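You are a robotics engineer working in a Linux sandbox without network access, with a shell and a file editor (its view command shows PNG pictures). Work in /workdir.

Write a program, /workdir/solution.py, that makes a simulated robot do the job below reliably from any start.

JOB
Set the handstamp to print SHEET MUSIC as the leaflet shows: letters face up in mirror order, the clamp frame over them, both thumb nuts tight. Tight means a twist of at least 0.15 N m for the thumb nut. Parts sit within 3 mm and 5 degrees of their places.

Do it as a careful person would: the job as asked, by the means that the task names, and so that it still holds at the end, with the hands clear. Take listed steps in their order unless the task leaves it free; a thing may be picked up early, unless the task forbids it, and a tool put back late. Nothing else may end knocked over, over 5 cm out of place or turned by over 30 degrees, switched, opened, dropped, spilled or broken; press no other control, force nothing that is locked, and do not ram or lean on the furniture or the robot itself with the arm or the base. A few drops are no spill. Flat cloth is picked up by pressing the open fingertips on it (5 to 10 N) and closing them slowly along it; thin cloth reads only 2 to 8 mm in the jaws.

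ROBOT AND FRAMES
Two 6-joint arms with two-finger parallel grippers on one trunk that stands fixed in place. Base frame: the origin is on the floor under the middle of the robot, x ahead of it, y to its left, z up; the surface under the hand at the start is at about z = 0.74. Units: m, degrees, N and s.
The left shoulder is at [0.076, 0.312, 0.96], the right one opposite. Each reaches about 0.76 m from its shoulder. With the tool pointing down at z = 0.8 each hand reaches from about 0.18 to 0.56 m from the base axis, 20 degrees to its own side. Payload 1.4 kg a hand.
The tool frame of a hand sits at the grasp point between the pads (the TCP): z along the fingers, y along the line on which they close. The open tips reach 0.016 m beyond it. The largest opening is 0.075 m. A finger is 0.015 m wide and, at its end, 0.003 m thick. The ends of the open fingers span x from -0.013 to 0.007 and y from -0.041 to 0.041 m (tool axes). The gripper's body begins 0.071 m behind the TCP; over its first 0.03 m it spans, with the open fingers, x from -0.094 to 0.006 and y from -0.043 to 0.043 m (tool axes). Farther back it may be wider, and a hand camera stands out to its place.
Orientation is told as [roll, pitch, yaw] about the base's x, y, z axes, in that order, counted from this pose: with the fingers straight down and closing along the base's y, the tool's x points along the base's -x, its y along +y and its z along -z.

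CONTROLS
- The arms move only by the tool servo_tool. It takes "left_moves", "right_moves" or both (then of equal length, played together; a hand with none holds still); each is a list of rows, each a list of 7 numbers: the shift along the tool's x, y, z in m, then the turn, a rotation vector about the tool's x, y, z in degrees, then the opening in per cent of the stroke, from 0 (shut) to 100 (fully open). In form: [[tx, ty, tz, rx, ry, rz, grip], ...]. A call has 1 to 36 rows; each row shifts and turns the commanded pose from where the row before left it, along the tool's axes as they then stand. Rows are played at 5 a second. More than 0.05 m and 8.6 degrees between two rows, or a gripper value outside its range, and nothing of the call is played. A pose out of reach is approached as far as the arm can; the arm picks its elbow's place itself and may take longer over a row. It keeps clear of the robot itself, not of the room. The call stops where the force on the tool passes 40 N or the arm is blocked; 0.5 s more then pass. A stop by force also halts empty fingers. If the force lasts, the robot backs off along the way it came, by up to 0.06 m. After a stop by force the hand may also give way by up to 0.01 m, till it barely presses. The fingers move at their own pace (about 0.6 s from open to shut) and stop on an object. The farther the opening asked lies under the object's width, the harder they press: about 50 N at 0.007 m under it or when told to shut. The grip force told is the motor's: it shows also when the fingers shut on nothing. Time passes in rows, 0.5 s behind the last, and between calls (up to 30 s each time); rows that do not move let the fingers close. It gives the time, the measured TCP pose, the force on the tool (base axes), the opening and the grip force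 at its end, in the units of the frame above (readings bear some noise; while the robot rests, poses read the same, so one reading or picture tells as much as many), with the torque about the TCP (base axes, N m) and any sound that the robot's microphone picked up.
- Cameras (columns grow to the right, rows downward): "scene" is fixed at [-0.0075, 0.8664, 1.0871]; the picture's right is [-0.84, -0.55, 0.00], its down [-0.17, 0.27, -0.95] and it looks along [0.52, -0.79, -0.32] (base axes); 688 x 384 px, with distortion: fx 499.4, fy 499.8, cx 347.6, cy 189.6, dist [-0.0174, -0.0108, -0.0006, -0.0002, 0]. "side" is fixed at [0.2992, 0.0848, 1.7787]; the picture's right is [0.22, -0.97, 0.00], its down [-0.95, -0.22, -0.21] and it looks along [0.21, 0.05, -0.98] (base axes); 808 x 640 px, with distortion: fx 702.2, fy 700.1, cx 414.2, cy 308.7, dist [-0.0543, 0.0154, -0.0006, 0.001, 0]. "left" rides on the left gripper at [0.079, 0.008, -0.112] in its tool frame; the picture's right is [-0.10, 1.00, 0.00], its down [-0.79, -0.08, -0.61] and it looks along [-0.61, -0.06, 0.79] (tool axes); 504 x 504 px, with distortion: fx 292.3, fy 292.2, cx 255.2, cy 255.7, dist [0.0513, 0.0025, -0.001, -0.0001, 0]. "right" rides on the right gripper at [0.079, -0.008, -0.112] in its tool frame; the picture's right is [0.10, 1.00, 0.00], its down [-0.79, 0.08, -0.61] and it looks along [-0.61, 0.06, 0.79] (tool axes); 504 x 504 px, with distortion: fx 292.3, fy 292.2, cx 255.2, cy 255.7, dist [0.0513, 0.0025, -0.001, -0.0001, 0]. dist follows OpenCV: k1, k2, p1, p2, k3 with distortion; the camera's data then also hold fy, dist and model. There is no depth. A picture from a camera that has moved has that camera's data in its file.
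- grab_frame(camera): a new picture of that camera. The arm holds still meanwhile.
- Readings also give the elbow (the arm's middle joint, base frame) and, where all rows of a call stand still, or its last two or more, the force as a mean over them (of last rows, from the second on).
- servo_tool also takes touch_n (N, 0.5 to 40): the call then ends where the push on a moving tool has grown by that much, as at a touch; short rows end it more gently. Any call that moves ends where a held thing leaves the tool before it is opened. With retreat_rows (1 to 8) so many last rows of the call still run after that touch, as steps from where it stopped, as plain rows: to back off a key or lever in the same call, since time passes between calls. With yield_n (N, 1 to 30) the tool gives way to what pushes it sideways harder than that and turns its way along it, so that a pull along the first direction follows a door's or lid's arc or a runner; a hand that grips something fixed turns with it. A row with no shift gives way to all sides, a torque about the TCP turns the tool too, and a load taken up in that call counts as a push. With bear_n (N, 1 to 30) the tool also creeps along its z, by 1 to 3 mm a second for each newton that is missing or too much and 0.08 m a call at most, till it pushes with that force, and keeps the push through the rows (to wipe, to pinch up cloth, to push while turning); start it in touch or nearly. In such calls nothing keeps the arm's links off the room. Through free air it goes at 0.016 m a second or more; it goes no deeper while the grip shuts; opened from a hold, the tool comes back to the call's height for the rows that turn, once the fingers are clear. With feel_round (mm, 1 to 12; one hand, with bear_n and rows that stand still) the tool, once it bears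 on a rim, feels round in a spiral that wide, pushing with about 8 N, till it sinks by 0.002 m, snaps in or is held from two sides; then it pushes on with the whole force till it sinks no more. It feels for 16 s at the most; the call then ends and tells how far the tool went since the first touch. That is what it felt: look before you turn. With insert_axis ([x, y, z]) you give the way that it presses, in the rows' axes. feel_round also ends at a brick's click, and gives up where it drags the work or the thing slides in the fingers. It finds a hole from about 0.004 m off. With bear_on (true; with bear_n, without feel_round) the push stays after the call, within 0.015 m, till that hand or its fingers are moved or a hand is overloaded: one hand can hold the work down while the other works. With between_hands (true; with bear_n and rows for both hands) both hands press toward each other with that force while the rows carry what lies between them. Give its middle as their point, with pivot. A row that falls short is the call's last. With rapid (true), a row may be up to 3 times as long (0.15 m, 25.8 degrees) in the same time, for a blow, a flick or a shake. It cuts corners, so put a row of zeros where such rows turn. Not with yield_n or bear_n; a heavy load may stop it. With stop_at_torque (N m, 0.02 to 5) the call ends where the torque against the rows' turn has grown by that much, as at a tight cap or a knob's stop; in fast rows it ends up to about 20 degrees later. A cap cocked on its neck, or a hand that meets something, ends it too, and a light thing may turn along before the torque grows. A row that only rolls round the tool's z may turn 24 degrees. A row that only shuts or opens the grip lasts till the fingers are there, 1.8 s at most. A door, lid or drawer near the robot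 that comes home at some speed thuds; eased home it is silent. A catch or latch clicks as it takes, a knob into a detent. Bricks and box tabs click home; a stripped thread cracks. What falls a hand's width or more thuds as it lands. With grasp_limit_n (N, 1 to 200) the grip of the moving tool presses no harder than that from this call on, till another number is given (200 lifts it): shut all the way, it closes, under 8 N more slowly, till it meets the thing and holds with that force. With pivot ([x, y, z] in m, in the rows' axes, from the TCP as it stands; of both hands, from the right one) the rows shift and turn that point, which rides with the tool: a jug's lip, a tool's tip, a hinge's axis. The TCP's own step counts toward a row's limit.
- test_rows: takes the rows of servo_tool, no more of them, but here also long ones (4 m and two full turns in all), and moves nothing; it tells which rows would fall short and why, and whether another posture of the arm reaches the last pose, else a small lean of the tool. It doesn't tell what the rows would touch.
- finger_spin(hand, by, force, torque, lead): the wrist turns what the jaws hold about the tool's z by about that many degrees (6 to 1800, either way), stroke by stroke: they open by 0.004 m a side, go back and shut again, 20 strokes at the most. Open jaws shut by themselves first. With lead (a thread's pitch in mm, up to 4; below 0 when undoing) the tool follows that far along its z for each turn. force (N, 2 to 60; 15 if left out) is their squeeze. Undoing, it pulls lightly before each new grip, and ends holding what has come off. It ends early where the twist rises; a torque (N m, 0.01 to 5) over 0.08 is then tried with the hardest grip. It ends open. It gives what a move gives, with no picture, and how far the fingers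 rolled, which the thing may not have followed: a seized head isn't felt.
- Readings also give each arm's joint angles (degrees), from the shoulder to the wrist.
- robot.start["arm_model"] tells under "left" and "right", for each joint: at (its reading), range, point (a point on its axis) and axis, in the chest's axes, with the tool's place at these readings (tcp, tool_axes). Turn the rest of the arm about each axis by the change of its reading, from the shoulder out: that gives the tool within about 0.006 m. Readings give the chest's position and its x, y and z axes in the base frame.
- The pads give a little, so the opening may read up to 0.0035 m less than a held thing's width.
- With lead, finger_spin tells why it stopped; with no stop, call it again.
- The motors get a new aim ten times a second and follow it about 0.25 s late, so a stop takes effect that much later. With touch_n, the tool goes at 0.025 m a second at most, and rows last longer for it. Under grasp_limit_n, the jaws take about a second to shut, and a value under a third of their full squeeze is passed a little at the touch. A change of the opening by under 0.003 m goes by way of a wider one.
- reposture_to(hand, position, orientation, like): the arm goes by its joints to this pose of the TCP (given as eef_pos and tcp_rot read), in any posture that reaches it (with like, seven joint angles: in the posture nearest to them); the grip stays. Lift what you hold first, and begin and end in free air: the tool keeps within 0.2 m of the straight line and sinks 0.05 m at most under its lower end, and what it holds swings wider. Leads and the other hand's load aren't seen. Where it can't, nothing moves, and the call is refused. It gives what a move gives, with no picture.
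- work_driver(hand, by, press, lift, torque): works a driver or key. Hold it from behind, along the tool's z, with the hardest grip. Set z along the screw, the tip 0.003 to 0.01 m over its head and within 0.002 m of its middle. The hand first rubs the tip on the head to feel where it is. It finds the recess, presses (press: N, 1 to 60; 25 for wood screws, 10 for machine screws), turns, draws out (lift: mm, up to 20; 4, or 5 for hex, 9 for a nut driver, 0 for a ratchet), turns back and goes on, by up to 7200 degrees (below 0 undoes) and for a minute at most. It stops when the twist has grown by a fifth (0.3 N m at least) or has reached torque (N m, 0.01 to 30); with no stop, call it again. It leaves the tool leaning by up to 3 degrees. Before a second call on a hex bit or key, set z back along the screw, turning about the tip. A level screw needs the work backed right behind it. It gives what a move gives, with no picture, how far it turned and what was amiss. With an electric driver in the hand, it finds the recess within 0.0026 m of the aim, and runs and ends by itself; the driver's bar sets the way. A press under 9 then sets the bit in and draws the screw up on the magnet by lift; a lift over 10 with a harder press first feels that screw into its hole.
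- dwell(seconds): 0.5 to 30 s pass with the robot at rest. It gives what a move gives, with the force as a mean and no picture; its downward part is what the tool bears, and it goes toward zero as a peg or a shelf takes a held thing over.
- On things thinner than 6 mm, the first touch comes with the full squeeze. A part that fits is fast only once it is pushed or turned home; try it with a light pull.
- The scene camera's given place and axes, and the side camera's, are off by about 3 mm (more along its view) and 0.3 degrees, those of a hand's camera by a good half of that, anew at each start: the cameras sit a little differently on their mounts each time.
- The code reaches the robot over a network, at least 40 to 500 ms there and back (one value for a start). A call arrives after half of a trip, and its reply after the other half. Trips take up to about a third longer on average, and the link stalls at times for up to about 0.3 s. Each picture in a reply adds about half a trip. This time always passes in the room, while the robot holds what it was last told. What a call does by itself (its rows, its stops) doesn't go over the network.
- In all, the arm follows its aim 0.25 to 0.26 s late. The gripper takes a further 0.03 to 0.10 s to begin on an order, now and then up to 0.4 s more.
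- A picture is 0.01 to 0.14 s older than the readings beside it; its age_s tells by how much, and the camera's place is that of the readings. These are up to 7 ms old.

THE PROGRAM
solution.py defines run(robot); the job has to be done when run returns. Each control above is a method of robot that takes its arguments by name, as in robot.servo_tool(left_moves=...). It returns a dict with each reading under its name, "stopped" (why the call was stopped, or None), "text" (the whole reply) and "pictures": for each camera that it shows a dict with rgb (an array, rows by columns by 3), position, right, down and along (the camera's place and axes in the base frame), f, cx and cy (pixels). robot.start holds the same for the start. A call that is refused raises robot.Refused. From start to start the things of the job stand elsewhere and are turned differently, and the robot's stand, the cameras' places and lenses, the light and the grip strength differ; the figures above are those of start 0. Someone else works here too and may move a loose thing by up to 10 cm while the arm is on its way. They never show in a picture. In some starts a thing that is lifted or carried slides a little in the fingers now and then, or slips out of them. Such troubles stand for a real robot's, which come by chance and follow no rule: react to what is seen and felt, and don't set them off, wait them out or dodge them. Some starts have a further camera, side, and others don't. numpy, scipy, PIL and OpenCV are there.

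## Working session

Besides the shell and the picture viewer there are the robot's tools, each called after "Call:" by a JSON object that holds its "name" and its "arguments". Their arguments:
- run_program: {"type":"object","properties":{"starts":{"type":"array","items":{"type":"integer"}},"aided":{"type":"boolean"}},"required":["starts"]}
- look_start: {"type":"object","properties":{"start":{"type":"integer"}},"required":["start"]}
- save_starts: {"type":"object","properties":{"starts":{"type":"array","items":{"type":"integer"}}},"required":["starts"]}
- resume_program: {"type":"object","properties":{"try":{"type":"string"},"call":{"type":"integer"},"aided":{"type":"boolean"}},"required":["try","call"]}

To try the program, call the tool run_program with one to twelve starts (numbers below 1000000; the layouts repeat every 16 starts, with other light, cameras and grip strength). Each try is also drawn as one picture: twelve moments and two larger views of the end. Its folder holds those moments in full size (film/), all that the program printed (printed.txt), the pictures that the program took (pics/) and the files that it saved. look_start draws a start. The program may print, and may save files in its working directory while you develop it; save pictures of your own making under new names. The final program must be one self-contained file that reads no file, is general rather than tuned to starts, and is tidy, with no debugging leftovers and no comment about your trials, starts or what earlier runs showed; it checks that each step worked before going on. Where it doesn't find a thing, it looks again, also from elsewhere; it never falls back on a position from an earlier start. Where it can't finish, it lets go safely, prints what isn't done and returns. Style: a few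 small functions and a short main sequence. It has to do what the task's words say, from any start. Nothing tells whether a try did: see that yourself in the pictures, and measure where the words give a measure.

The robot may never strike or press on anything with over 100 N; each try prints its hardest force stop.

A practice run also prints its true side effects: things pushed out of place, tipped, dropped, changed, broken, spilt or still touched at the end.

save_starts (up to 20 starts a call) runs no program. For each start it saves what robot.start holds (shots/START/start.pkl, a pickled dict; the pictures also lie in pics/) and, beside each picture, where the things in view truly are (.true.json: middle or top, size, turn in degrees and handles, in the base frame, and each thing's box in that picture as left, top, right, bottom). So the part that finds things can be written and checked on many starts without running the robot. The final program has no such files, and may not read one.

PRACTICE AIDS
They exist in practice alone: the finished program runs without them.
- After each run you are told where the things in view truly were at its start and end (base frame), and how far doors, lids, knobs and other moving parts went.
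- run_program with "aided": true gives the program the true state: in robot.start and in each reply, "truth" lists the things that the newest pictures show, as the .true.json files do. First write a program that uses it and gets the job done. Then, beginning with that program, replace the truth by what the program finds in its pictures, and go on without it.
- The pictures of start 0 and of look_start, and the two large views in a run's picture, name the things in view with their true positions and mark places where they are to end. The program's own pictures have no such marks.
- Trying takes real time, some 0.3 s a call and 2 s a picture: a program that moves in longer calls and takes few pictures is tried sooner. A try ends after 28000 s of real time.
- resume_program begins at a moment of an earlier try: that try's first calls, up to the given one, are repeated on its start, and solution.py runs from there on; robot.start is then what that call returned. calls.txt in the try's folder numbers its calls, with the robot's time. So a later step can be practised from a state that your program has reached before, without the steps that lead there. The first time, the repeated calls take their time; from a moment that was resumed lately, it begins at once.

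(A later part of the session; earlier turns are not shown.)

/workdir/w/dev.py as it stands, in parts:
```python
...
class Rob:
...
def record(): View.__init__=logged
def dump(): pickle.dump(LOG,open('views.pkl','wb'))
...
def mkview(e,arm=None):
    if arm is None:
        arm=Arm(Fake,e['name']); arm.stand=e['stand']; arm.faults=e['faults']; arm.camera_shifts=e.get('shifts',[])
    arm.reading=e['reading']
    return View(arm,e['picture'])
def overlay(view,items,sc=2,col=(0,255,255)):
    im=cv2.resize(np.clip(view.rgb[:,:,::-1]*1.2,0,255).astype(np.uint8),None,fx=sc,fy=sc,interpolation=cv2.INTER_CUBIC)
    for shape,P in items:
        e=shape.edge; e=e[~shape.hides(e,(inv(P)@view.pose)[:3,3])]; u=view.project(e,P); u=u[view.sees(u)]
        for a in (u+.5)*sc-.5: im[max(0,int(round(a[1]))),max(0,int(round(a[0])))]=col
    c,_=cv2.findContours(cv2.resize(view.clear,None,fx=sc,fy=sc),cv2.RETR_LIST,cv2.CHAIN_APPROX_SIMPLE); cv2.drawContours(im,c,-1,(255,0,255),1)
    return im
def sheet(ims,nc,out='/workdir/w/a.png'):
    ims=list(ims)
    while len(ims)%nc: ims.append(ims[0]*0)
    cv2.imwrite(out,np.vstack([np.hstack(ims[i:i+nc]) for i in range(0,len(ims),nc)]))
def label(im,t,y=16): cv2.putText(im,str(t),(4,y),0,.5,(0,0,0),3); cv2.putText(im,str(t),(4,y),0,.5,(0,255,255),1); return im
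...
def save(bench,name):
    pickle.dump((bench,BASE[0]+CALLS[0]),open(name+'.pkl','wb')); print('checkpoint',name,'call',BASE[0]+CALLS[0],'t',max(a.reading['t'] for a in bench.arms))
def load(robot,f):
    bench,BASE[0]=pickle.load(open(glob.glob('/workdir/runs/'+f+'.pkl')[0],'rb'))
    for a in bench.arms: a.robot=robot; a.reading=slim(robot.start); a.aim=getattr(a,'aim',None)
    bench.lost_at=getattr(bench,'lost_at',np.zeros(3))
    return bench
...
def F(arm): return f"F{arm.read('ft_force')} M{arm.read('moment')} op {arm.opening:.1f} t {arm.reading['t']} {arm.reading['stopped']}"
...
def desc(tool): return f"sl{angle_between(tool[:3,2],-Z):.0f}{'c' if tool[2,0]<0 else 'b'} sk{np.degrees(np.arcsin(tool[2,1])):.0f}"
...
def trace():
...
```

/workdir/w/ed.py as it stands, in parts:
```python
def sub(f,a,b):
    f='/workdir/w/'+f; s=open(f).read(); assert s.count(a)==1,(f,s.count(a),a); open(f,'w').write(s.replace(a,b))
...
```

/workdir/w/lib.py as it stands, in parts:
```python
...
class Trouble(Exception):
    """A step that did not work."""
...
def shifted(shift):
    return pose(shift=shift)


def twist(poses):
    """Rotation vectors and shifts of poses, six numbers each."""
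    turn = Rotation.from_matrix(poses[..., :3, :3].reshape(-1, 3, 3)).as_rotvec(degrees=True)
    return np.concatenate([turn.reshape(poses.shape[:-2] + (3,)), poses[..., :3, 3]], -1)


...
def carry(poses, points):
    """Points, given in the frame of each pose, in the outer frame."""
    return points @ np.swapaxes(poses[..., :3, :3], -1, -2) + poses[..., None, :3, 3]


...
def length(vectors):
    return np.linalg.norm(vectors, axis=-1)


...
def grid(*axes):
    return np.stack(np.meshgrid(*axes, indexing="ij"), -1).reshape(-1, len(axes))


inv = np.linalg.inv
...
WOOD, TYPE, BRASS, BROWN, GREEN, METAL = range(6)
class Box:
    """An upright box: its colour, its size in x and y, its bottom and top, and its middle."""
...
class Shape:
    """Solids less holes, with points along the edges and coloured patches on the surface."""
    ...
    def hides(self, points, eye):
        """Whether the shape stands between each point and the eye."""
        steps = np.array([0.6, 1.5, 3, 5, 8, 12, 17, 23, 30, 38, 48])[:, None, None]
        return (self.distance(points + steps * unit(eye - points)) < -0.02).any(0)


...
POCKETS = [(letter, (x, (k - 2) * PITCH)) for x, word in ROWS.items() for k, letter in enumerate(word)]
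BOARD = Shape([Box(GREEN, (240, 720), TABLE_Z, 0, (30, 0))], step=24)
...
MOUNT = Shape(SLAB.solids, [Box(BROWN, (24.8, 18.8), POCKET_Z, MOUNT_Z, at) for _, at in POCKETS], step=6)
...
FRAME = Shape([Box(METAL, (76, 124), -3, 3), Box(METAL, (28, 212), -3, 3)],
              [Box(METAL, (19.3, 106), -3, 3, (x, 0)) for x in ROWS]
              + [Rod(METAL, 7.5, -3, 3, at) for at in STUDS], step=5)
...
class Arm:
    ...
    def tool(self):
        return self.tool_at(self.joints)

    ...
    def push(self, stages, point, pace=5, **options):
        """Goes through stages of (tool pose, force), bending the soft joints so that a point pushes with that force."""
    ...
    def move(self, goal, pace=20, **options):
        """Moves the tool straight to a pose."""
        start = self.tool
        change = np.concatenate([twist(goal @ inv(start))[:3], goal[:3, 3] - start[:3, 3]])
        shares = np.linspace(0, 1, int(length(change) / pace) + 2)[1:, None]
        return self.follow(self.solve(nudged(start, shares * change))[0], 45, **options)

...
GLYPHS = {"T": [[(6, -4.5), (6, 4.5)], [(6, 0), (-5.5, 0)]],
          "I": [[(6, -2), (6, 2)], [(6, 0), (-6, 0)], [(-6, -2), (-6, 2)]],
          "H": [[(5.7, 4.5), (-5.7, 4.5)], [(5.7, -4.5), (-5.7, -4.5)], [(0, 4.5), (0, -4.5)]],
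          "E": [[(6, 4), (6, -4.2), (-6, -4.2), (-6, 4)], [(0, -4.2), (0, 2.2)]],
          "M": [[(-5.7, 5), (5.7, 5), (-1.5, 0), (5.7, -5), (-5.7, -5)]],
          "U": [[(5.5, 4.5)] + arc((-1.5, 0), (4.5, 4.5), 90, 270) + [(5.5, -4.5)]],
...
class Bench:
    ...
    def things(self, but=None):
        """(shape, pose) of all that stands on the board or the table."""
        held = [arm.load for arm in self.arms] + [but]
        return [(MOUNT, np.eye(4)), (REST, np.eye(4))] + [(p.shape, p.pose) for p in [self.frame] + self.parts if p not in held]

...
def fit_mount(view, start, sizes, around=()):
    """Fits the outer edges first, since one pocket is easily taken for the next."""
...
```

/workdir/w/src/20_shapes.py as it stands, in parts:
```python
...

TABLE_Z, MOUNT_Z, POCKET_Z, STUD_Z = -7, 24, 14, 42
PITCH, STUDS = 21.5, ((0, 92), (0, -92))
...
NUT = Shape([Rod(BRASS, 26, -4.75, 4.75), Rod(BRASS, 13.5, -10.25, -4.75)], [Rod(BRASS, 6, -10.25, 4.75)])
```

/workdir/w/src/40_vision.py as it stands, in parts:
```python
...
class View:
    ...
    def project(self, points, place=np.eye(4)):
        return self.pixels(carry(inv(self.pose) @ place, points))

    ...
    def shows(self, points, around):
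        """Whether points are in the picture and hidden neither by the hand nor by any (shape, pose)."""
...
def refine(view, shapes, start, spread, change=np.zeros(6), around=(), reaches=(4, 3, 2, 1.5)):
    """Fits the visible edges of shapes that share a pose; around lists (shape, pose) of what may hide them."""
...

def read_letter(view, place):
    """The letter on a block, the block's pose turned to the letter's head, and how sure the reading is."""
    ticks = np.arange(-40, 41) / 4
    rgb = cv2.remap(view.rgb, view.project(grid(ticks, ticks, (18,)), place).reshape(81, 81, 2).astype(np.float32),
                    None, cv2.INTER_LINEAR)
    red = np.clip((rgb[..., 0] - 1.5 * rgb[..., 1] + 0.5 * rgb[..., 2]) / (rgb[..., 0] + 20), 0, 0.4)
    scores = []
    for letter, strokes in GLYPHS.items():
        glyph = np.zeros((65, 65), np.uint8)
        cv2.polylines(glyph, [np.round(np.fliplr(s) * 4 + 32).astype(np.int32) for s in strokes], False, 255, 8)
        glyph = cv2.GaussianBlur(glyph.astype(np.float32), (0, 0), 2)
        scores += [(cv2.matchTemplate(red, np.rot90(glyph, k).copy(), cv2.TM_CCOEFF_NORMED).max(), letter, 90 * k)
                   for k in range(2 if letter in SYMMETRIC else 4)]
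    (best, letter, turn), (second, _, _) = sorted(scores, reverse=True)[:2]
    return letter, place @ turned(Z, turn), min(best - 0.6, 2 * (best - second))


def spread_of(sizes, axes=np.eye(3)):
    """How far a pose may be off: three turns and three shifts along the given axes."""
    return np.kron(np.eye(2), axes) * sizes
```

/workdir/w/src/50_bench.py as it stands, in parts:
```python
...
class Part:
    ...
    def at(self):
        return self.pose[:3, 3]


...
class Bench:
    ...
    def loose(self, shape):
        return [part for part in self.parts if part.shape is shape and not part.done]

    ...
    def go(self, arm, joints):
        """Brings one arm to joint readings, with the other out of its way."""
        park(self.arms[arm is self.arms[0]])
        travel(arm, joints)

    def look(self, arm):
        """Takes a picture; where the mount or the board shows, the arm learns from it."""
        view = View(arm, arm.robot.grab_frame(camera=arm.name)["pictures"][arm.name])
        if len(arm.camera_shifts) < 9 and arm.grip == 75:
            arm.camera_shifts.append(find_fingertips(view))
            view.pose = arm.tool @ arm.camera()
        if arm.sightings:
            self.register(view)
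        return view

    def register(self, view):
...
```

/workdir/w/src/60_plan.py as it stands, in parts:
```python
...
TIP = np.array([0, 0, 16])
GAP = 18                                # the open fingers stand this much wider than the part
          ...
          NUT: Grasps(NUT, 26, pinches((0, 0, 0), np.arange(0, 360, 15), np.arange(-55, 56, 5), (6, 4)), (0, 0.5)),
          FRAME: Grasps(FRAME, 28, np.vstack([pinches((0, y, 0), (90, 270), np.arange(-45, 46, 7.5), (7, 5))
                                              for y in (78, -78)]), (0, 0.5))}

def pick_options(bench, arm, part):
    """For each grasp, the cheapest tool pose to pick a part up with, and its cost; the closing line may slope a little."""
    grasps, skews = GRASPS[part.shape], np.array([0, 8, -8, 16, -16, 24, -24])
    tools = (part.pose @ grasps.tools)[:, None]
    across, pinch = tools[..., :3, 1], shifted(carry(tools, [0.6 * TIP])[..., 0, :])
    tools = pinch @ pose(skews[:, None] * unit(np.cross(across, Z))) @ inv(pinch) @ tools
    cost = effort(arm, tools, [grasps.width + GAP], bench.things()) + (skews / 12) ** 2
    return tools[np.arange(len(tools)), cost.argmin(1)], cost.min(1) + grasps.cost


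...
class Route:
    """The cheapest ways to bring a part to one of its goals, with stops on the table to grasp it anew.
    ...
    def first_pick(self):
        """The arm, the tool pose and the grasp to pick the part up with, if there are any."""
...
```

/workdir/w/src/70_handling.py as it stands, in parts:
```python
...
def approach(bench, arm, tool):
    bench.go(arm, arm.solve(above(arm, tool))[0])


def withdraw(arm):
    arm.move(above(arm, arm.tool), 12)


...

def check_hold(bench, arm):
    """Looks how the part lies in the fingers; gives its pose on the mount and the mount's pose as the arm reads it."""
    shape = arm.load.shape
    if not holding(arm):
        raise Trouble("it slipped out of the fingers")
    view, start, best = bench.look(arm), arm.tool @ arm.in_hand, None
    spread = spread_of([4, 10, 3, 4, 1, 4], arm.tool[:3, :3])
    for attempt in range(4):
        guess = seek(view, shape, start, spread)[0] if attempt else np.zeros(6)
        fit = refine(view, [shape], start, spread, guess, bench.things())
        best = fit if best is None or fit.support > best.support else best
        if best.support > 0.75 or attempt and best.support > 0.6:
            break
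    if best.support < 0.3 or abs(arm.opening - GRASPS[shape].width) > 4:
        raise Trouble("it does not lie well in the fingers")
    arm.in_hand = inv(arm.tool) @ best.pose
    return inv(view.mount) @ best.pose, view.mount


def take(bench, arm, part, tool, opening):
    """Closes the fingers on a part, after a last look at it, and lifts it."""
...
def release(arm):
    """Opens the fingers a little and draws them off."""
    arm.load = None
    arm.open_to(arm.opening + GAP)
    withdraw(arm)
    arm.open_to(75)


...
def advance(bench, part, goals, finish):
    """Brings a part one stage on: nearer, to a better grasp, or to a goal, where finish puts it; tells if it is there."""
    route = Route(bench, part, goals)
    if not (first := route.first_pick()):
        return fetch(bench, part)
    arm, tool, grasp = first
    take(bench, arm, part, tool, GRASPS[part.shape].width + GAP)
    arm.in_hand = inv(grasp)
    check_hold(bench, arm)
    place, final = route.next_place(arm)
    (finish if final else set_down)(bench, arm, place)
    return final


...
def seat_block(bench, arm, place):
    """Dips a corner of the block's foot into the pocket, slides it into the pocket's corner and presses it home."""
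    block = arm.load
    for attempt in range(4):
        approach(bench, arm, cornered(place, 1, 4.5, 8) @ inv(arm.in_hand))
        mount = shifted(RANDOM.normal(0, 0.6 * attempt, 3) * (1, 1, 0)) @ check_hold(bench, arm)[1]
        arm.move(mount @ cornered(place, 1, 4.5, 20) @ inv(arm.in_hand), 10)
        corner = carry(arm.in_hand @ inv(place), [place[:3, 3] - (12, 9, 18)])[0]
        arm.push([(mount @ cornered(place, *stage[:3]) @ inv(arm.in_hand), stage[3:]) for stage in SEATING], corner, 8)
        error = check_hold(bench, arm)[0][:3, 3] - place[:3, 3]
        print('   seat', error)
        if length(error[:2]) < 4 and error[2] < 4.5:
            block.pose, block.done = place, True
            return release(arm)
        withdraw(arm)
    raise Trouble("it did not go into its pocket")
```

Call:
{"name": "resume_program", "arguments": {"try": "runs/018_start0", "call": 378}}

```text
start 0: the program ran to its end; ended at 815 s after 55 calls; force stops 0; side effects: stamp mount is still touched; stamp frame is still touched; picture: runs/019_start0/film.png
truly, at the start (base frame, m): letter s block middle [0.512, -0.151, 0.765], turned 113.0 degrees; letter h block middle [0.585, 0.402, 0.765], turned 119.0 degrees; letter e block middle [0.575, -0.025, 0.765], turned 79.0 degrees; letter e block middle [0.519, 0.431, 0.765], turned -180.0 degrees; letter t block middle [0.31, 0.15, 0.758], turned 62.0 degrees; letter m block middle [0.348, 0.508, 0.749], turned 7.0 degrees; letter u block middle [0.552, -0.196, 0.765], turned 3.0 degrees; letter s block middle [0.353, 0.251, 0.758], turned 176.0 degrees; letter i block middle [0.346, 0.425, 0.751], turned 83.0 degrees; letter c block middle [0.523, -0.113, 0.765], turned 100.0 degrees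; clamp frame middle [0.587, 0.15, 0.764], turned -90.0 degrees; thumb nut middle [0.354, 0.047, 0.747], turned -29.0 degrees; thumb nut middle [0.623, 0.004, 0.754], turned 38.0 degrees; stamp mount middle [0.485, 0.15, 0.768], turned -90.0 degrees; stamp project board middle [0.515, 0.15, 0.743], turned -90.0 degrees
truly, at the end (base frame, m): letter s block middle [0.464, 0.149, 0.779], turned -90.0 degrees; letter h block middle [0.504, 0.127, 0.779], turned 90.0 degrees; letter e block middle [0.504, 0.17, 0.779], turned -90.0 degrees; letter e block middle [0.504, 0.149, 0.779], turned -90.0 degrees; letter t block middle [0.504, 0.192, 0.779], turned -90.0 degrees; letter m block middle [0.464, 0.105, 0.779], turned -90.0 degrees; letter u block middle [0.464, 0.127, 0.779], turned -90.0 degrees; letter s block middle [0.504, 0.105, 0.779], turned 90.0 degrees; letter i block middle [0.464, 0.17, 0.779], turned 90.0 degrees; letter c block middle [0.464, 0.192, 0.779], turned -90.0 degrees; clamp frame middle [0.484, 0.148, 0.785], turned -90.0 degrees; thumb nut middle [0.354, 0.047, 0.747], turned -29.0 degrees; thumb nut middle [0.623, 0.004, 0.754], turned 38.0 degrees; stamp mount middle [0.484, 0.149, 0.768], turned -90.0 degrees; stamp project board middle [0.515, 0.15, 0.743], turned -90.0 degrees; frame rest middle [0.587, 0.15, 0.754], turned -90.0 degrees
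truly, parts that move: closet door slides from 0 (shut) to 880 (open) mm: 880 at the start, 880 to 880 on the way, 880 at the end
0 hover [ 0.54 -2.35 -0.18 -1.03  1.33 64.13] mount [-0.15  1.34  0.15  1.71 -1.16  1.13]
   settled [ 0.19  0.29  0.36 -0.43  1.29 53.68]
   down [ 0.04 -0.51  0.3   2.    0.36 51.57]
   wiggled [-0.65 -0.66  0.41  2.45 -2.79 52.47]
   seen [-0.92  0.57 -0.11  4.43 -4.21 54.55] mount [-0.58 -0.12  0.4   0.29 -0.5   0.75] F[-1.9  0.   0.5] M[0.08 0.01 0.06] op 27.4 t 756.8 None
1 hover [-0.53  0.24 -0.1   0.6  -0.36 60.15] mount [-0.02 -0.27  0.06 -0.43 -0.94 -0.32]
   settled [-0.02  0.17 -0.19 -0.95 -0.29 55.47]
   down [-0.02  0.17 -0.19 -0.44 -0.99 45.16]
   down2 [-0.01  0.06 -0.08  0.16 -1.1  37.24]
   seen [-0.19 -1.59 -0.43 -0.24  4.58 38.16] mount [ 0.11 -0.19  0.18 -0.45 -6.45 -1.47] F[-0.1  0.8  2. ] M[ 0.21  0.11 -0.03] op 27.4 t 766.0 None
2 hover [-0.17  2.59  0.24  2.53  0.65 58.19] mount [ 0.02 -0.76 -0.22 -2.62 -2.05 -1.11]
   settled [ 0.01 -0.27 -0.01  0.08 -0.4  56.65]
   down [-0.06 -0.77  0.08  1.75 -0.42 46.48]
   down2 [ 0.03 -0.47  0.13  1.56  0.07 38.3 ]
   seen [ 0.7  -1.25  0.16 -0.4   0.37 36.97] mount [-0.22 -0.11 -0.21 -0.95 -2.41 -0.58] F[3.6 0.4 0.7] M[0.18 0.1  0.07] op 27.4 t 776.5 None
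3 hover [ 0.15  1.2  -0.16 -1.63 -2.4  55.62] mount [-0.06 -0.12  0.06 -1.22  1.85 -0.68]
   settled [-0.07 -0.39  0.09  1.86  0.5  57.47]
   down [-0.55 -0.71 -0.15  2.01 -2.51 54.68]
   wiggled [-0.27 -0.21 -0.03  1.   -3.75 48.24]
   seen [-0.12  0.26  0.12  0.71 -1.33 47.91] mount [ 0.   -0.39  0.01 -0.53 -0.43 -0.84] F[ 3.8  0.5 -1.8] M[0.01 0.02 0.01] op 27.4 t 790.2 None
4 hover [-0.23  0.81 -0.04 -0.09 -1.66 61.7 ] mount [-0.11 -0.21 -0.03 -1.81 -1.54 -0.96]
   settled [ 0.    0.23  0.06 -0.97  0.55 54.67]
   down [ 0.01  0.23  0.06  0.58  0.25 47.95]
   down2 [ 0.01  0.13  0.07  1.04  0.36 38.33]
   seen [ 0.04 -0.86 -0.19  0.01 -1.49 38.32] mount [-0.14 -0.47 -0.01 -0.92  0.24 -1.09] F[-2.2  0.1  1.7] M[ 0.16 -0.02  0.01] op 27.4 t 799.5 None
5 hover [ 0.12  2.34  0.35  0.54  0.42 56.21] mount [-0.26 -0.44 -0.17 -1.67 -0.42 -0.09]
   settled [ 0.06  0.07  0.12 -0.72  0.23 56.33]
   down [-0.01 -0.43  0.1   1.81  0.04 49.25]
   wiggled [-0.21 -0.44  0.01  1.75 -1.54 47.  ]
   down2 [-0.22 -0.25  0.07  1.83 -0.92 38.33]
   seen [-0.14 -2.02 -0.45 -0.37 -0.47 38.4 ] mount [-0.14 -0.14  0.14  0.02 -0.79 -0.63] F[ 0.7 -0.7  0.8] M[ 0.12  0.04 -0.01] op 27.4 t 815.1 None
```

```bash
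cd /workdir/w; cat > t35.py <<'E'
from dev import *
V=pickle.load(open(f'../runs/{sys.argv[1]}/views.pkl','rb'))
ims=[]
for k in eval(sys.argv[2]):
    v=mkview(V[k]); P=v.arm.tool@V[k]['load'][1]
    im=overlay(v,[(MOUNT,np.eye(4))],1.5,(0,0,255)); e=FRAME.edge[~FRAME.hides(FRAME.edge,(inv(P)@v.pose)[:3,3])]
    for a in (v.project(e,P)+.5)*1.5-.5:
        if 0<=a.min() and a.max()<750: im[int(round(a[1])),int(round(a[0]))]=(255,0,0)
    ims.append(label(im[:520,100:660].copy(),k))
sheet(ims,3)
E
OMP_NUM_THREADS=1 python3 t35.py 019_start0 "[0,1,2,3,4,7]"
```

```text
(no output)
```

View /workdir/w/a.png

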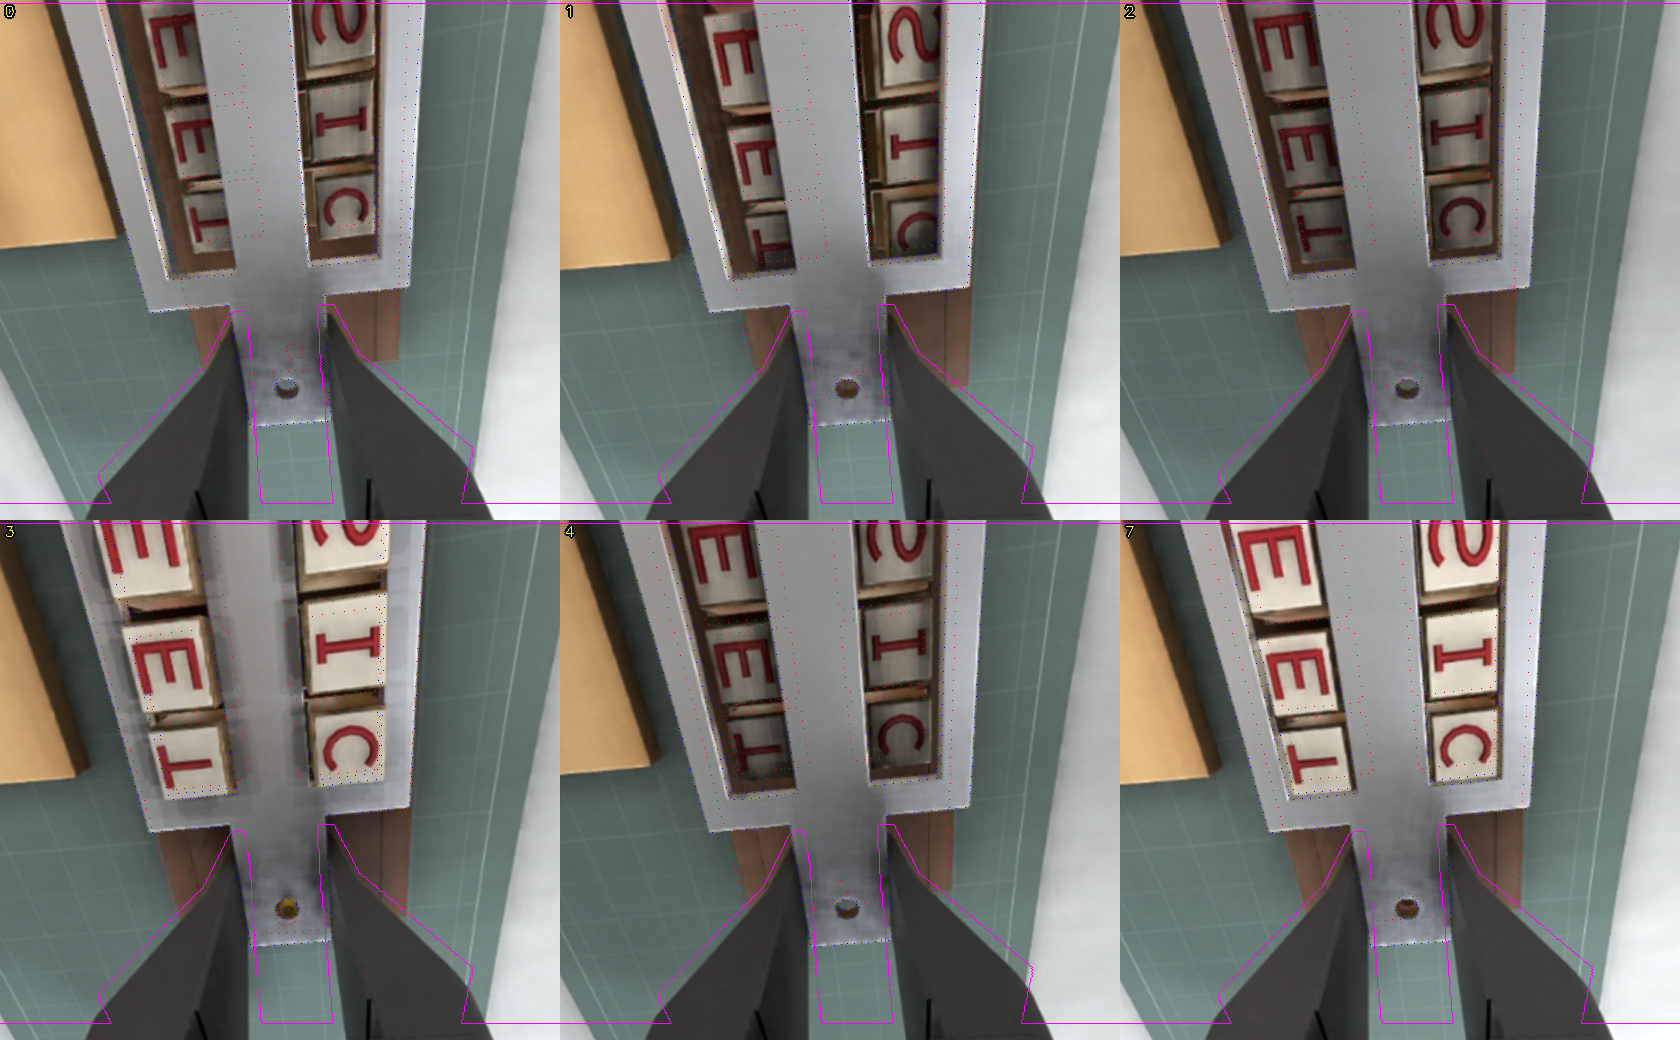

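```bash
cd /workdir/w; cat > t36.py <<'E'
from dev import *
V=pickle.load(open(f'../runs/019_start0/views.pkl','rb'))
b,_=pickle.load(open('../runs/018_start0/framehover.pkl','rb'))
PL=Shape([Box(TYPE,(16.4,16.4),47,48.7,at) for _,at in POCKETS],step=6)
arm0=b.arms[0]; hand0=arm0.in_hand.copy()
for k in range(12):
    v=mkview(V[k],arm0); P=arm0.tool@hand0
    t0=time.time()
    sp=spread_of([1,10,1,4,.5,4],arm0.tool[:3,:3])
    f=refine(v,[FRAME],P,sp,np.zeros(6),b.things()[2:])
    around=b.things()[1:]+[(FRAME,f.pose)]
    out=[]
    old=fit_mount(v,np.eye(4),[.5,.5,.5,3,3,3],around)
    spread=spread_of([.5,.5,.5,3,3,3])
    g=refine(v,[MOUNT,BOARD,PL],np.eye(4),spread,np.zeros(6),around,(6,5,4,3,2,1.5,1.5))
    h=refine(v,[MOUNT,PL],np.eye(4),spread_of([.3,.3,.3,2,2,1]),np.zeros(6),around,(6,5,4,3,2,1.5,1.5))
    print(k,'hand',twist(inv(P)@f.pose),'%.2f'%f.support,'| old',twist(inv(old.pose)@f.pose)[3:],'%.2f'%old.support,'| new',twist(inv(g.pose)@f.pose)[2:],'%.2f'%g.support,twist(g.pose)[3:],'| h',twist(inv(h.pose)@f.pose)[3:],'%.2f'%h.support)
E
OMP_NUM_THREADS=1 python3 t36.py
```

```text
0 hand [ 0.03 -0.05  0.07  0.04 -0.02 -0.02] 0.65 | old [-1.    1.32 64.16] 0.56 | new [-0.16  2.38  0.86 64.74] 0.45 [-0.09 -1.29  0.6 ] | h [ 2.3   1.   64.69] 0.43
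1 hand [-0.62 -0.3  -0.15 -0.71 -0.35  1.72] 0.72 | old [ 4.97 -3.73 56.26] 0.61 | new [ 0.07  4.79 -4.09 55.21] 0.55 [ 0.01 -0.48  0.1 ] | h [ 4.88 -4.07 54.92] 0.53
2 hand [-0.64 -0.32 -0.19 -0.73 -0.33  1.75] 0.69 | old [ 0.81 -0.35 59.9 ] 0.69 | new [-0.07  0.16 -0.66 58.7 ] 0.59 [ 0.08 -1.14  0.9 ] | h [ 0.15 -0.6  58.53] 0.59
3 hand [-0.44 -0.43 -0.18 -0.71 -0.35  1.37] 0.74 | old [ 0.34 -6.69 37.52] 0.62 | new [-0.18  0.24 -2.34 35.67] 0.45 [-0.18 -0.24  0.61] | h [ 0.32 -2.43 35.56] 0.42
4 hand [-0.36 -0.45 -0.14 -0.62 -0.26  1.17] 0.59 | old [ 1.63  0.44 56.43] 0.50 | new [ 0.18 -0.87 -2.16 55.22] 0.39 [-0.29  0.54  0.9 ] | h [ 0.73 -2.12 54.84] 0.45
5 hand [-0.43 -0.49 -0.23 -0.76 -0.34  1.31] 0.73 | old [-0.13 -0.43 37.25] 0.73 | new [ 0.1  -0.5  -0.66 35.73] 0.61 [-0.85 -1.81  0.65] | h [-0.52 -0.66 35.75] 0.63
6 hand [-0.56 -0.07 -0.18 -0.74 -0.33  1.64] 0.68 | old [-1.36 -2.41 55.4 ] 0.49 | new [-0.07 -1.53  0.08 54.72] 0.62 [-1.11 -1.11 -0.07] | h [-1.52  0.12 54.46] 0.59
7 hand [-0.46 -0.06 -0.23 -0.76 -0.32  1.42] 0.69 | old [ 0.75 -1.25 47.94] 0.64 | new [-0.04  0.25 -1.56 46.09] 0.61 [-0.17 -0.97  0.95] | h [ 0.26 -1.51 45.95] 0.60
8 hand [-0.54 -0.19 -0.25 -0.85 -0.37  1.65] 0.68 | old [ 0.03 -1.67 61.53] 0.63 | new [ 0.02 -0.52 -4.34 61.05] 0.48 [-1.69  0.93 -0.55] | h [-0.49 -4.12 60.6 ] 0.46
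9 hand [-0.33 -0.22 -0.26 -0.81 -0.45  1.31] 0.73 | old [-5.93 -0.43 49.63] 0.64 | new [ 0.07  0.1   0.12 35.93] 0.66 [-0.78 -2.02  0.88] | h [ 0.1   0.11 36.03] 0.66
10 hand [ 0.12  0.31  0.   -0.27 -0.18  0.21] 0.57 | old [-0.07  0.71 54.51] 0.54 | new [ 0.42 -1.64  0.29 52.9 ] 0.52 [ 0.13 -0.61  1.45] | h [-1.6   0.32 53.25] 0.46
11 hand [-0.34 -0.27 -0.28 -0.87 -0.45  1.27] 0.76 | old [ 0.11 -0.51 38.34] 0.70 | new [-0.15 -0.05 -0.69 36.79] 0.65 [-0.02 -1.26  0.8 ] | h [-0.   -0.73 36.64] 0.61
```

```bash
cd /workdir/w; cat > t37.py <<'E'
from dev import *
V=pickle.load(open(f'../runs/019_start0/views.pkl','rb'))
b,_=pickle.load(open('../runs/018_start0/framehover.pkl','rb'))
arm0=b.arms[0]; hand0=arm0.in_hand.copy()
pts=np.array([(*(at+np.add(a,t*np.subtract(c,a))),51) for l,at in POCKETS for s in GLYPHS[l] for a,c in zip(s,s[1:]) for t in np.arange(0,1,1/np.ceil(length(np.subtract(c,a))))])
print(len(pts)); ims=[]
for k in range(12):
    v=mkview(V[k],arm0); P=arm0.tool@hand0
    sp=spread_of([1,10,1,4,.5,4],arm0.tool[:3,:3])
    f=refine(v,[FRAME],P,sp,np.zeros(6),b.things()[2:])
    rgb=v.rgb; red=np.clip((rgb[..., 0] - 1.5 * rgb[..., 1] + 0.5 * rgb[..., 2]) / (rgb[..., 0] + 20), 0, 0.4)
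    red=cv2.GaussianBlur(red,(0,0),1.2)
    p=pts[v.shows(pts,[(FRAME,f.pose)])]
    t=np.arange(-24,25)/4; out=[]
    for z in (-1,0,1):
        sh=grid(t,t,(z,)); px=v.project(p+sh[:,None]).astype(np.float32)
        sc=cv2.remap(red,px,None,cv2.INTER_LINEAR).mean(1); s=sh[sc.argmax()]; out.append((s,sc.max()))
    s=out[1][0]
    print(k,len(p),[(o[0],round(float(o[1]),3)) for o in out],'frame on mount',twist(f.pose)[3:]-s)
    im=cv2.resize(np.clip(rgb[:,:,::-1]*1.3,0,255).astype(np.uint8),None,fx=2,fy=2,interpolation=cv2.INTER_CUBIC)
    for a in (v.project(p+s)+.5)*2-.5: cv2.circle(im,tuple(a.round().astype(int).tolist()),1,(255,255,0),-1)
    ims.append(label(im[:400,250:680].copy(),k))
sheet(ims,4)
E
OMP_NUM_THREADS=1 python3 t37.py
```

```text
352
0 168 [(array([-0.25, -0.5 , -1.  ]), 0.367), (array([-0.5, -0.5,  0. ]), 0.364), (array([-0.5 , -0.75,  1.  ]), 0.356)] frame on mount [ 2.76  0.8  65.32]
1 156 [(array([-0.5,  0. , -1. ]), 0.353), (array([-0.5,  0. ,  0. ]), 0.351), (array([-0.5,  0. ,  1. ]), 0.343)] frame on mount [ 5.27 -4.15 55.35]
2 191 [(array([-0.25, -0.75, -1.  ]), 0.364), (array([-0.25, -0.5 ,  0.  ]), 0.366), (array([-0.25, -0.5 ,  1.  ]), 0.36)] frame on mount [ 0.39 -0.82 59.61]
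3 171 [(array([-0.75, -2.25, -1.  ]), 0.336), (array([-0.75, -2.5 ,  0.  ]), 0.327), (array([-0.75, -2.5 ,  1.  ]), 0.313)] frame on mount [ 0.57  0.42 36.31]
4 191 [(array([-1.25, -1.75, -1.  ]), 0.354), (array([-1.25, -2.  ,  0.  ]), 0.352), (array([-1.25, -2.  ,  1.  ]), 0.345)] frame on mount [ 0.73  0.51 56.13]
5 175 [(array([-0.75, -1.  , -1.  ]), 0.364), (array([-1., -1.,  0.]), 0.346), (array([-1., -1.,  1.]), 0.325)] frame on mount [-0.33 -1.14 36.39]
6 182 [(array([-1.5 , -0.75, -1.  ]), 0.376), (array([-1.5 , -0.75,  0.  ]), 0.374), (array([-1.5 , -0.75,  1.  ]), 0.364)] frame on mount [-1.32  0.1  54.65]
7 181 [(array([-0.5, -0.5, -1. ]), 0.384), (array([-0.5, -0.5,  0. ]), 0.38), (array([-0.5, -0.5,  1. ]), 0.367)] frame on mount [ 0.32 -1.49 47.06]
8 194 [(array([-1.75, -1.75, -1.  ]), 0.37), (array([-2.  , -1.75,  0.  ]), 0.369), (array([-2.  , -1.75,  1.  ]), 0.362)] frame on mount [-0.16 -1.55 60.51]
9 159 [(array([-1., -1., -1.]), 0.371), (array([-1.25, -1.25,  0.  ]), 0.365), (array([-1.25, -1.25,  1.  ]), 0.347)] frame on mount [ 0.33 -0.15 36.8 ]
10 180 [(array([-1.25,  0.  , -1.  ]), 0.375), (array([-1.25,  0.  ,  0.  ]), 0.377), (array([-1.25,  0.  ,  1.  ]), 0.373)] frame on mount [ 0.13  0.26 54.36]
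11 161 [(array([-0.25, -0.5 , -1.  ]), 0.39), (array([-0.5, -0.5,  0. ]), 0.381), (array([-0.5 , -0.25,  1.  ]), 0.366)] frame on mount [ 0.26 -0.95 37.6 ]
```

View /workdir/w/a.png

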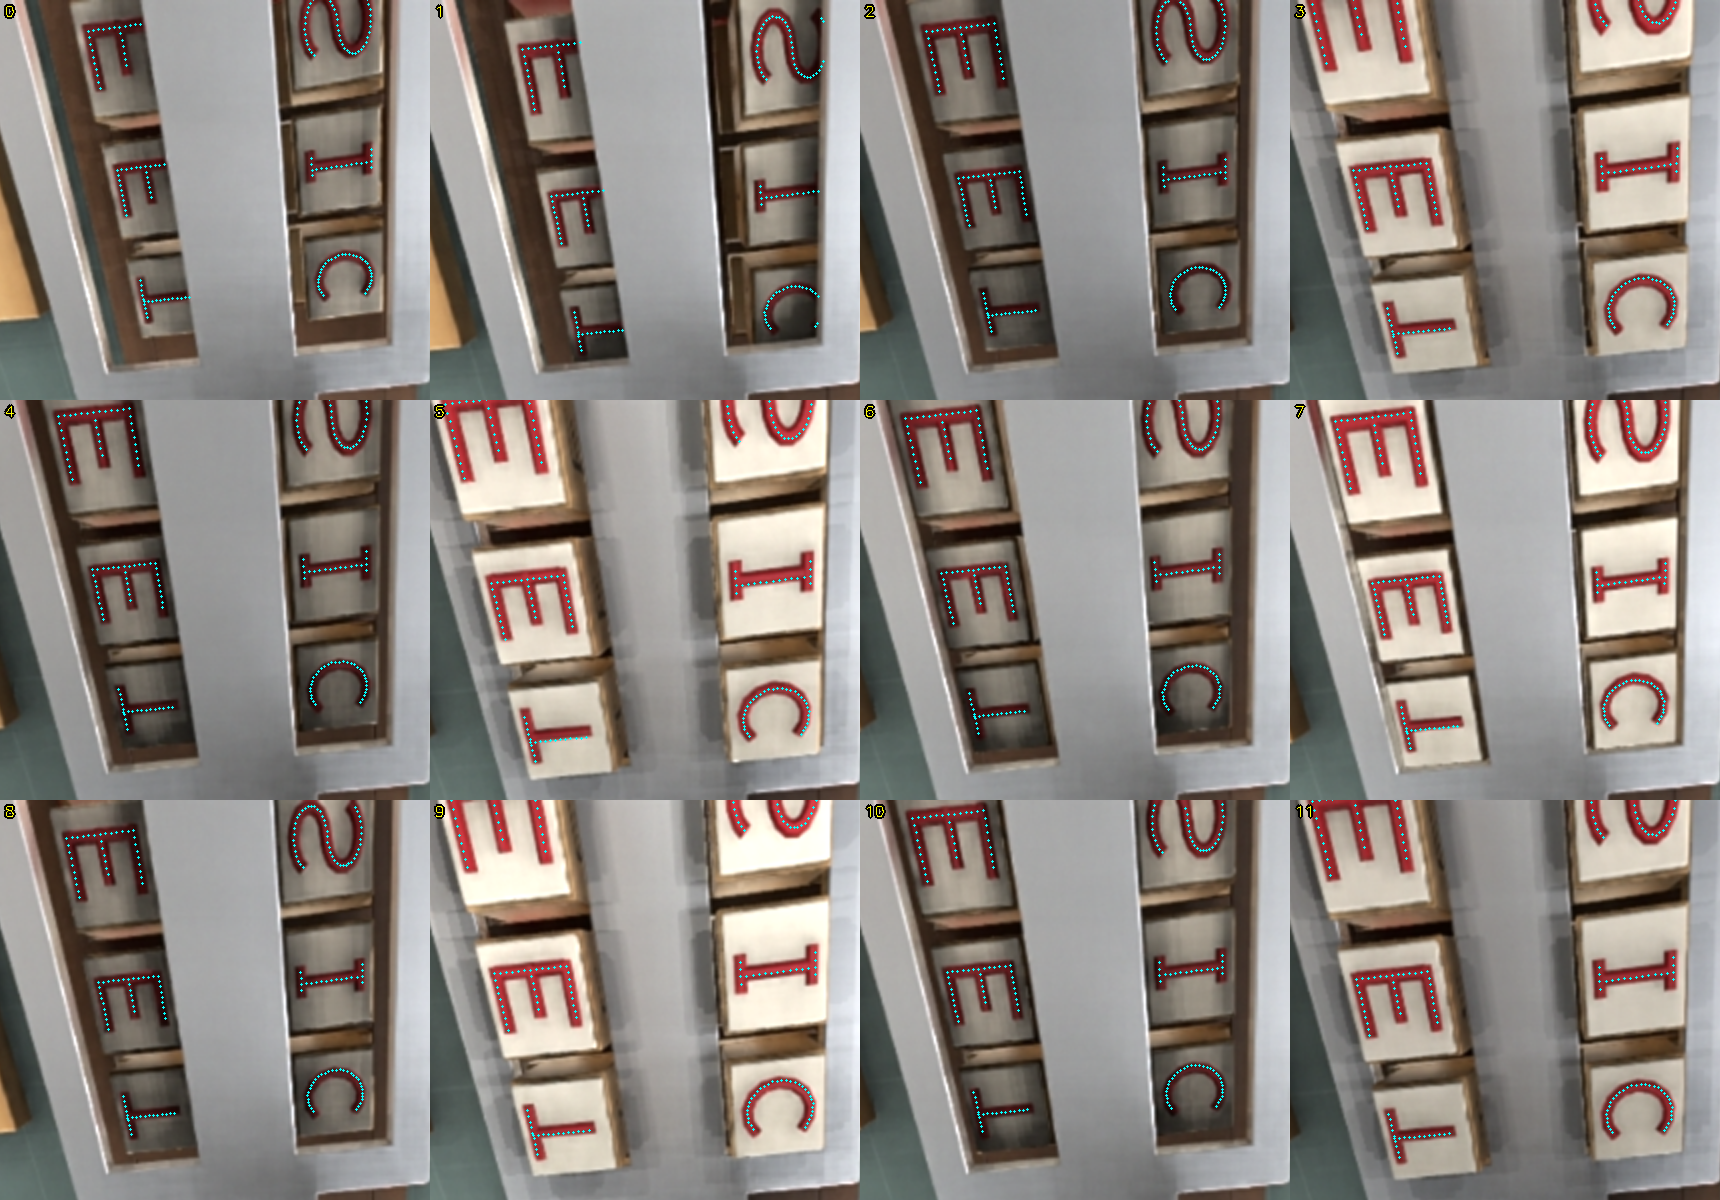

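```bash
cd /workdir/w; python3 - <<'E'
from ed import *
sub('src/40_vision.py','''    red = np.clip((rgb[..., 0] - 1.5 * rgb[..., 1] + 0.5 * rgb[..., 2]) / (rgb[..., 0] + 20), 0, 0.4)
    scores = []
''','''    red, scores = redness(rgb), []
''')
sub('src/40_vision.py','''def read_letter(view, place):''','''def redness(rgb):
    return np.clip((rgb[..., 0] - 1.5 * rgb[..., 1] + 0.5 * rgb[..., 2]) / (rgb[..., 0] + 20), 0, 0.4)


def read_letter(view, place):''')
sub('src/40_vision.py','''def spread_of(''','''def find_type(view, around):
    """The mount's pose that lays the strokes of the set letters on the red in the picture."""
    points = np.array([(*point + at, POCKET_Z + 37) for letter, at in POCKETS for stroke in GLYPHS[letter]
                       for a, b in zip(stroke, stroke[1:]) for point in np.linspace(a, b, int(length(np.subtract(a, b))) + 1)])
    points, ticks = points[view.shows(points, around)], np.arange(-24, 25) / 4
    if len(points) < 40:
        return np.eye(4)
    shifts = grid(ticks, ticks, (0,))
    red = cv2.GaussianBlur(redness(view.rgb), (0, 0), 1.2)
    scores = cv2.remap(red, view.project(points + shifts[:, None]).astype(np.float32), None, cv2.INTER_LINEAR).mean(1)
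    return shifted(shifts[scores.argmax()])


def spread_of(''')
sub('src/50_bench.py','''        if arm.sightings:
            self.register(view)
''','''        if arm.load is self.frame:
            view.mount = find_type(view, [(FRAME, arm.tool @ arm.in_hand)])
        elif arm.sightings:
            self.register(view)
''')
sub('src/70_handling.py','''def check_hold(bench, arm):''','''def check_hold(bench, arm, first=False):''')
sub('src/70_handling.py','''    spread = spread_of([4, 10, 3, 4, 1, 4], arm.tool[:3, :3])
''','''    spread = spread_of([4, 10, 3, 4, 1, 4] if first else [1, 10, 1, 4, 0.5, 4], arm.tool[:3, :3])
''')
sub('src/70_handling.py','''    arm.in_hand = inv(grasp)
    check_hold(bench, arm)
''','''    arm.in_hand = inv(grasp)
    check_hold(bench, arm, first=True)
''')
sub('src/70_handling.py','''        print('   seat', error)
''','')
open('src/70_handling.py','a').write('''

SHAKE = [(4, 0), (-4, 0), (0, 4), (0, -4), (7, 0), (-7, 0), (0, 7), (0, -7), (0, 0)]


def sink(arm, place, offsets):
    """Leads the held part through offsets from a place; tells how high above the place it ends."""
    arm.push([(shifted(offset) @ place @ inv(arm.in_hand), np.zeros(3)) for offset in offsets], TIP, 4)
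    return (inv(place) @ arm.tool @ arm.in_hand)[2, 3]


def seat_frame(bench, arm, place):
    """Lowers the frame over the blocks and onto the studs, shaking it off any ledge, and lets it go."""
    for _ in range(6):
        approach(bench, arm, place @ inv(arm.in_hand))
        arm.move(shifted(34 * Z) @ place @ inv(arm.in_hand), 10)
        goal = check_hold(bench, arm)[1] @ place
        sink(arm, goal, [(0, 0, height) for height in (29, 22, 13)] + [(x, y, 12) for x, y in SHAKE])
        if sink(arm, goal, [(0, 0, 8)]) < 14 and sink(arm, goal, [(0, 0, 2)]) < 9:
            if carry(check_hold(bench, arm)[0], [(0, y, -3) for _, y in STUDS])[:, 2].max() < STUD_Z - 4:
                bench.frame.pose = place
                return release(arm)
        withdraw(arm)
    raise Trouble("it did not go over the blocks")
''')
sub('src/60_plan.py','''np.arange(-45, 46, 7.5), (7, 5))
                                              for y in (78, -78)]), (0, 0.5))}''','''np.arange(-45, 46, 7.5), (5, 3.5, 2))
                                              for y in (78, -78)]), (0, 1, 3))}''')
sub('src/60_plan.py','(skews / 12) ** 2','(skews / 9) ** 2')
sub('src/20_shapes.py','TABLE_Z, MOUNT_Z, POCKET_Z, STUD_Z = -7, 24, 14, 42','TABLE_Z, POCKET_Z, MOUNT_Z, FRAME_Z, STUD_Z = -7, 14, 24, 27, 42')
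E
python3 build.py; cd ..; cat > solution.py <<'E'
import sys; sys.path.insert(0,'/workdir/w')
from dev import *
def run(robot):
    robot=Rob(robot); record(); trace()
    b=load(robot,'018_start0/beforeframe')
    def logged(f):
        def g(*a,**k):
            r=f(*a,**k); print('   ',f.__name__,r if np.isscalar(r) else twist(r[0])); return r
        return g
    lib.sink=logged(lib.sink); lib.check_hold=logged(lib.check_hold)
    try:
        advance(b,b.frame,np.array([[shifted((0,0,56)),shifted((0,0,33))]]),lambda b,a,p:seat_frame(b,a,shifted(27*Z)))
        b.frame.done=True
        save(b,'framed')
        nut=min(b.loose(NUT),key=lambda p:p.at[0])
        route=Route(b,nut,np.array([[shifted((0,92,60)),shifted((0,92,41))]]))
        arm,tool,grasp=route.first_pick(); print(arm.name,desc(tool),twist(grasp),route.cost)
        take(b,arm,nut,tool,26+GAP); arm.in_hand=inv(grasp)
        lib.check_hold(b,arm,True); print(twist(arm.in_hand),F(arm))
        save(b,'nutheld')
    finally: dump()
E
```

```text
1298 lines
```

Call:
{"name": "resume_program", "arguments": {"try": "runs/018_start0", "call": 368}}

```text
start 0: the program crashed; ended at 740 s after 8 calls; force stops 0; side effects: stamp frame is still touched; picture: runs/020_start0/film.png
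truly, at the start (base frame, m): letter s block middle [0.512, -0.151, 0.765], turned 113.0 degrees; letter h block middle [0.585, 0.402, 0.765], turned 119.0 degrees; letter e block middle [0.575, -0.025, 0.765], turned 79.0 degrees; letter e block middle [0.519, 0.431, 0.765], turned -180.0 degrees; letter t block middle [0.31, 0.15, 0.758], turned 62.0 degrees; letter m block middle [0.348, 0.508, 0.749], turned 7.0 degrees; letter u block middle [0.552, -0.196, 0.765], turned 3.0 degrees; letter s block middle [0.353, 0.251, 0.758], turned 176.0 degrees; letter i block middle [0.346, 0.425, 0.751], turned 83.0 degrees; letter c block middle [0.523, -0.113, 0.765], turned 100.0 degrees; clamp frame middle [0.587, 0.15, 0.764], turned -90.0 degrees; thumb nut middle [0.354, 0.047, 0.747], turned -29.0 degrees; thumb nut middle [0.623, 0.004, 0.754], turned 38.0 degrees; stamp mount middle [0.485, 0.15, 0.768], turned -90.0 degrees; stamp project board middle [0.515, 0.15, 0.743], turned -90.0 degrees
truly, at the end (base frame, m): letter s block middle [0.464, 0.149, 0.779], turned -89.0 degrees; letter h block middle [0.504, 0.127, 0.779], turned 91.0 degrees; letter e block middle [0.504, 0.17, 0.779], turned -90.0 degrees; letter e block middle [0.504, 0.149, 0.779], turned -90.0 degrees; letter t block middle [0.504, 0.192, 0.779], turned -90.0 degrees; letter m block middle [0.464, 0.105, 0.779], turned -90.0 degrees; letter u block middle [0.464, 0.127, 0.779], turned -90.0 degrees; letter s block middle [0.505, 0.106, 0.779], turned 90.0 degrees; letter i block middle [0.465, 0.17, 0.779], turned 90.0 degrees; letter c block middle [0.464, 0.192, 0.779], turned -90.0 degrees; clamp frame middle [0.587, 0.151, 0.813], turned -89.0 degrees; thumb nut middle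 [0.354, 0.047, 0.747], turned -29.0 degrees; thumb nut middle [0.623, 0.004, 0.754], turned 38.0 degrees; frame rest middle [0.587, 0.15, 0.754], turned -90.0 degrees; stamp project board middle [0.515, 0.15, 0.743], turned -90.0 degrees; stamp mount middle [0.484, 0.149, 0.768], turned -90.0 degrees
truly, parts that move: closet door slides from 0 (shut) to 880 (open) mm: 880 at the start, 880 to 880 on the way, 880 at the end
c368 v0 8s take left FRAME None [102.   0.  17.] up1.00 sl8b sk-0
    check_hold [  0.86   4.95   0.76 102.82   2.44  64.37]
Traceback (most recent call last):
  File "solution.py", line 12, in run
    advance(b,b.frame,np.array([[shifted((0,0,56)),shifted((0,0,33))]]),lambda b,a,p:seat_frame(b,a,shifted(27*Z)))
    ~~~~~~~^^^^^^^^^^^^^^^^^^^^^^^^^^^^^^^^^^^^^^^^^^^^^^^^^^^^^^^^^^^^^^^^^^^^^^^^^^^^^^^^^^^^^^^^^^^^^^^^^^^^^^^^
  File "/workdir/w/lib.py", line 1195, in advance
    place, final = route.next_place(arm)
                   ~~~~~~~~~~~~~~~~^^^^^
  File "/workdir/w/lib.py", line 1060, in next_place
    raise Trouble("no place to put it")
lib.Trouble: no place to put it
```

```bash
cd /workdir/w; cat > t38.py <<'E'
from dev import *
V=pickle.load(open(f'../runs/020_start0/views.pkl','rb'))
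b,_=pickle.load(open('../runs/018_start0/beforeframe.pkl','rb'))
v=mkview(V[1]); arm=v.arm; P=arm.tool@V[1]['load'][1]; ims=[]
print(twist(P),arm.opening)
for sizes in ([4,10,3,4,1,4],[1,10,1,4,.5,4]):
  for reaches in [(4,3,2,1.5),(8,6,4,3,2,1.5)]:
    f=refine(v,[FRAME],P,spread_of(sizes,arm.tool[:3,:3]),np.zeros(6),b.things(b.frame),reaches)
    print(twist(f.pose),f.support); ims.append(overlay(v,[(FRAME,f.pose)],2.5,(0,0,255))[:800,250:1000])
sheet(ims[:2],2)
E
OMP_NUM_THREADS=1 python3 t38.py
```

```text
[  0.13   0.18   0.15 101.21   1.96  60.96] 27.099999999999998
[  0.86   4.95   0.76 101.82   1.89  64.37] 0.5146195600562414
[  0.16   0.44   0.78 101.96   1.68  67.2 ] 0.6346021254118018
[  1.18   1.76   0.63 101.86   2.64  62.53] 0.4899912233828818
[  0.04   0.14   0.69 101.85   1.66  67.4 ] 0.626458172027678
```

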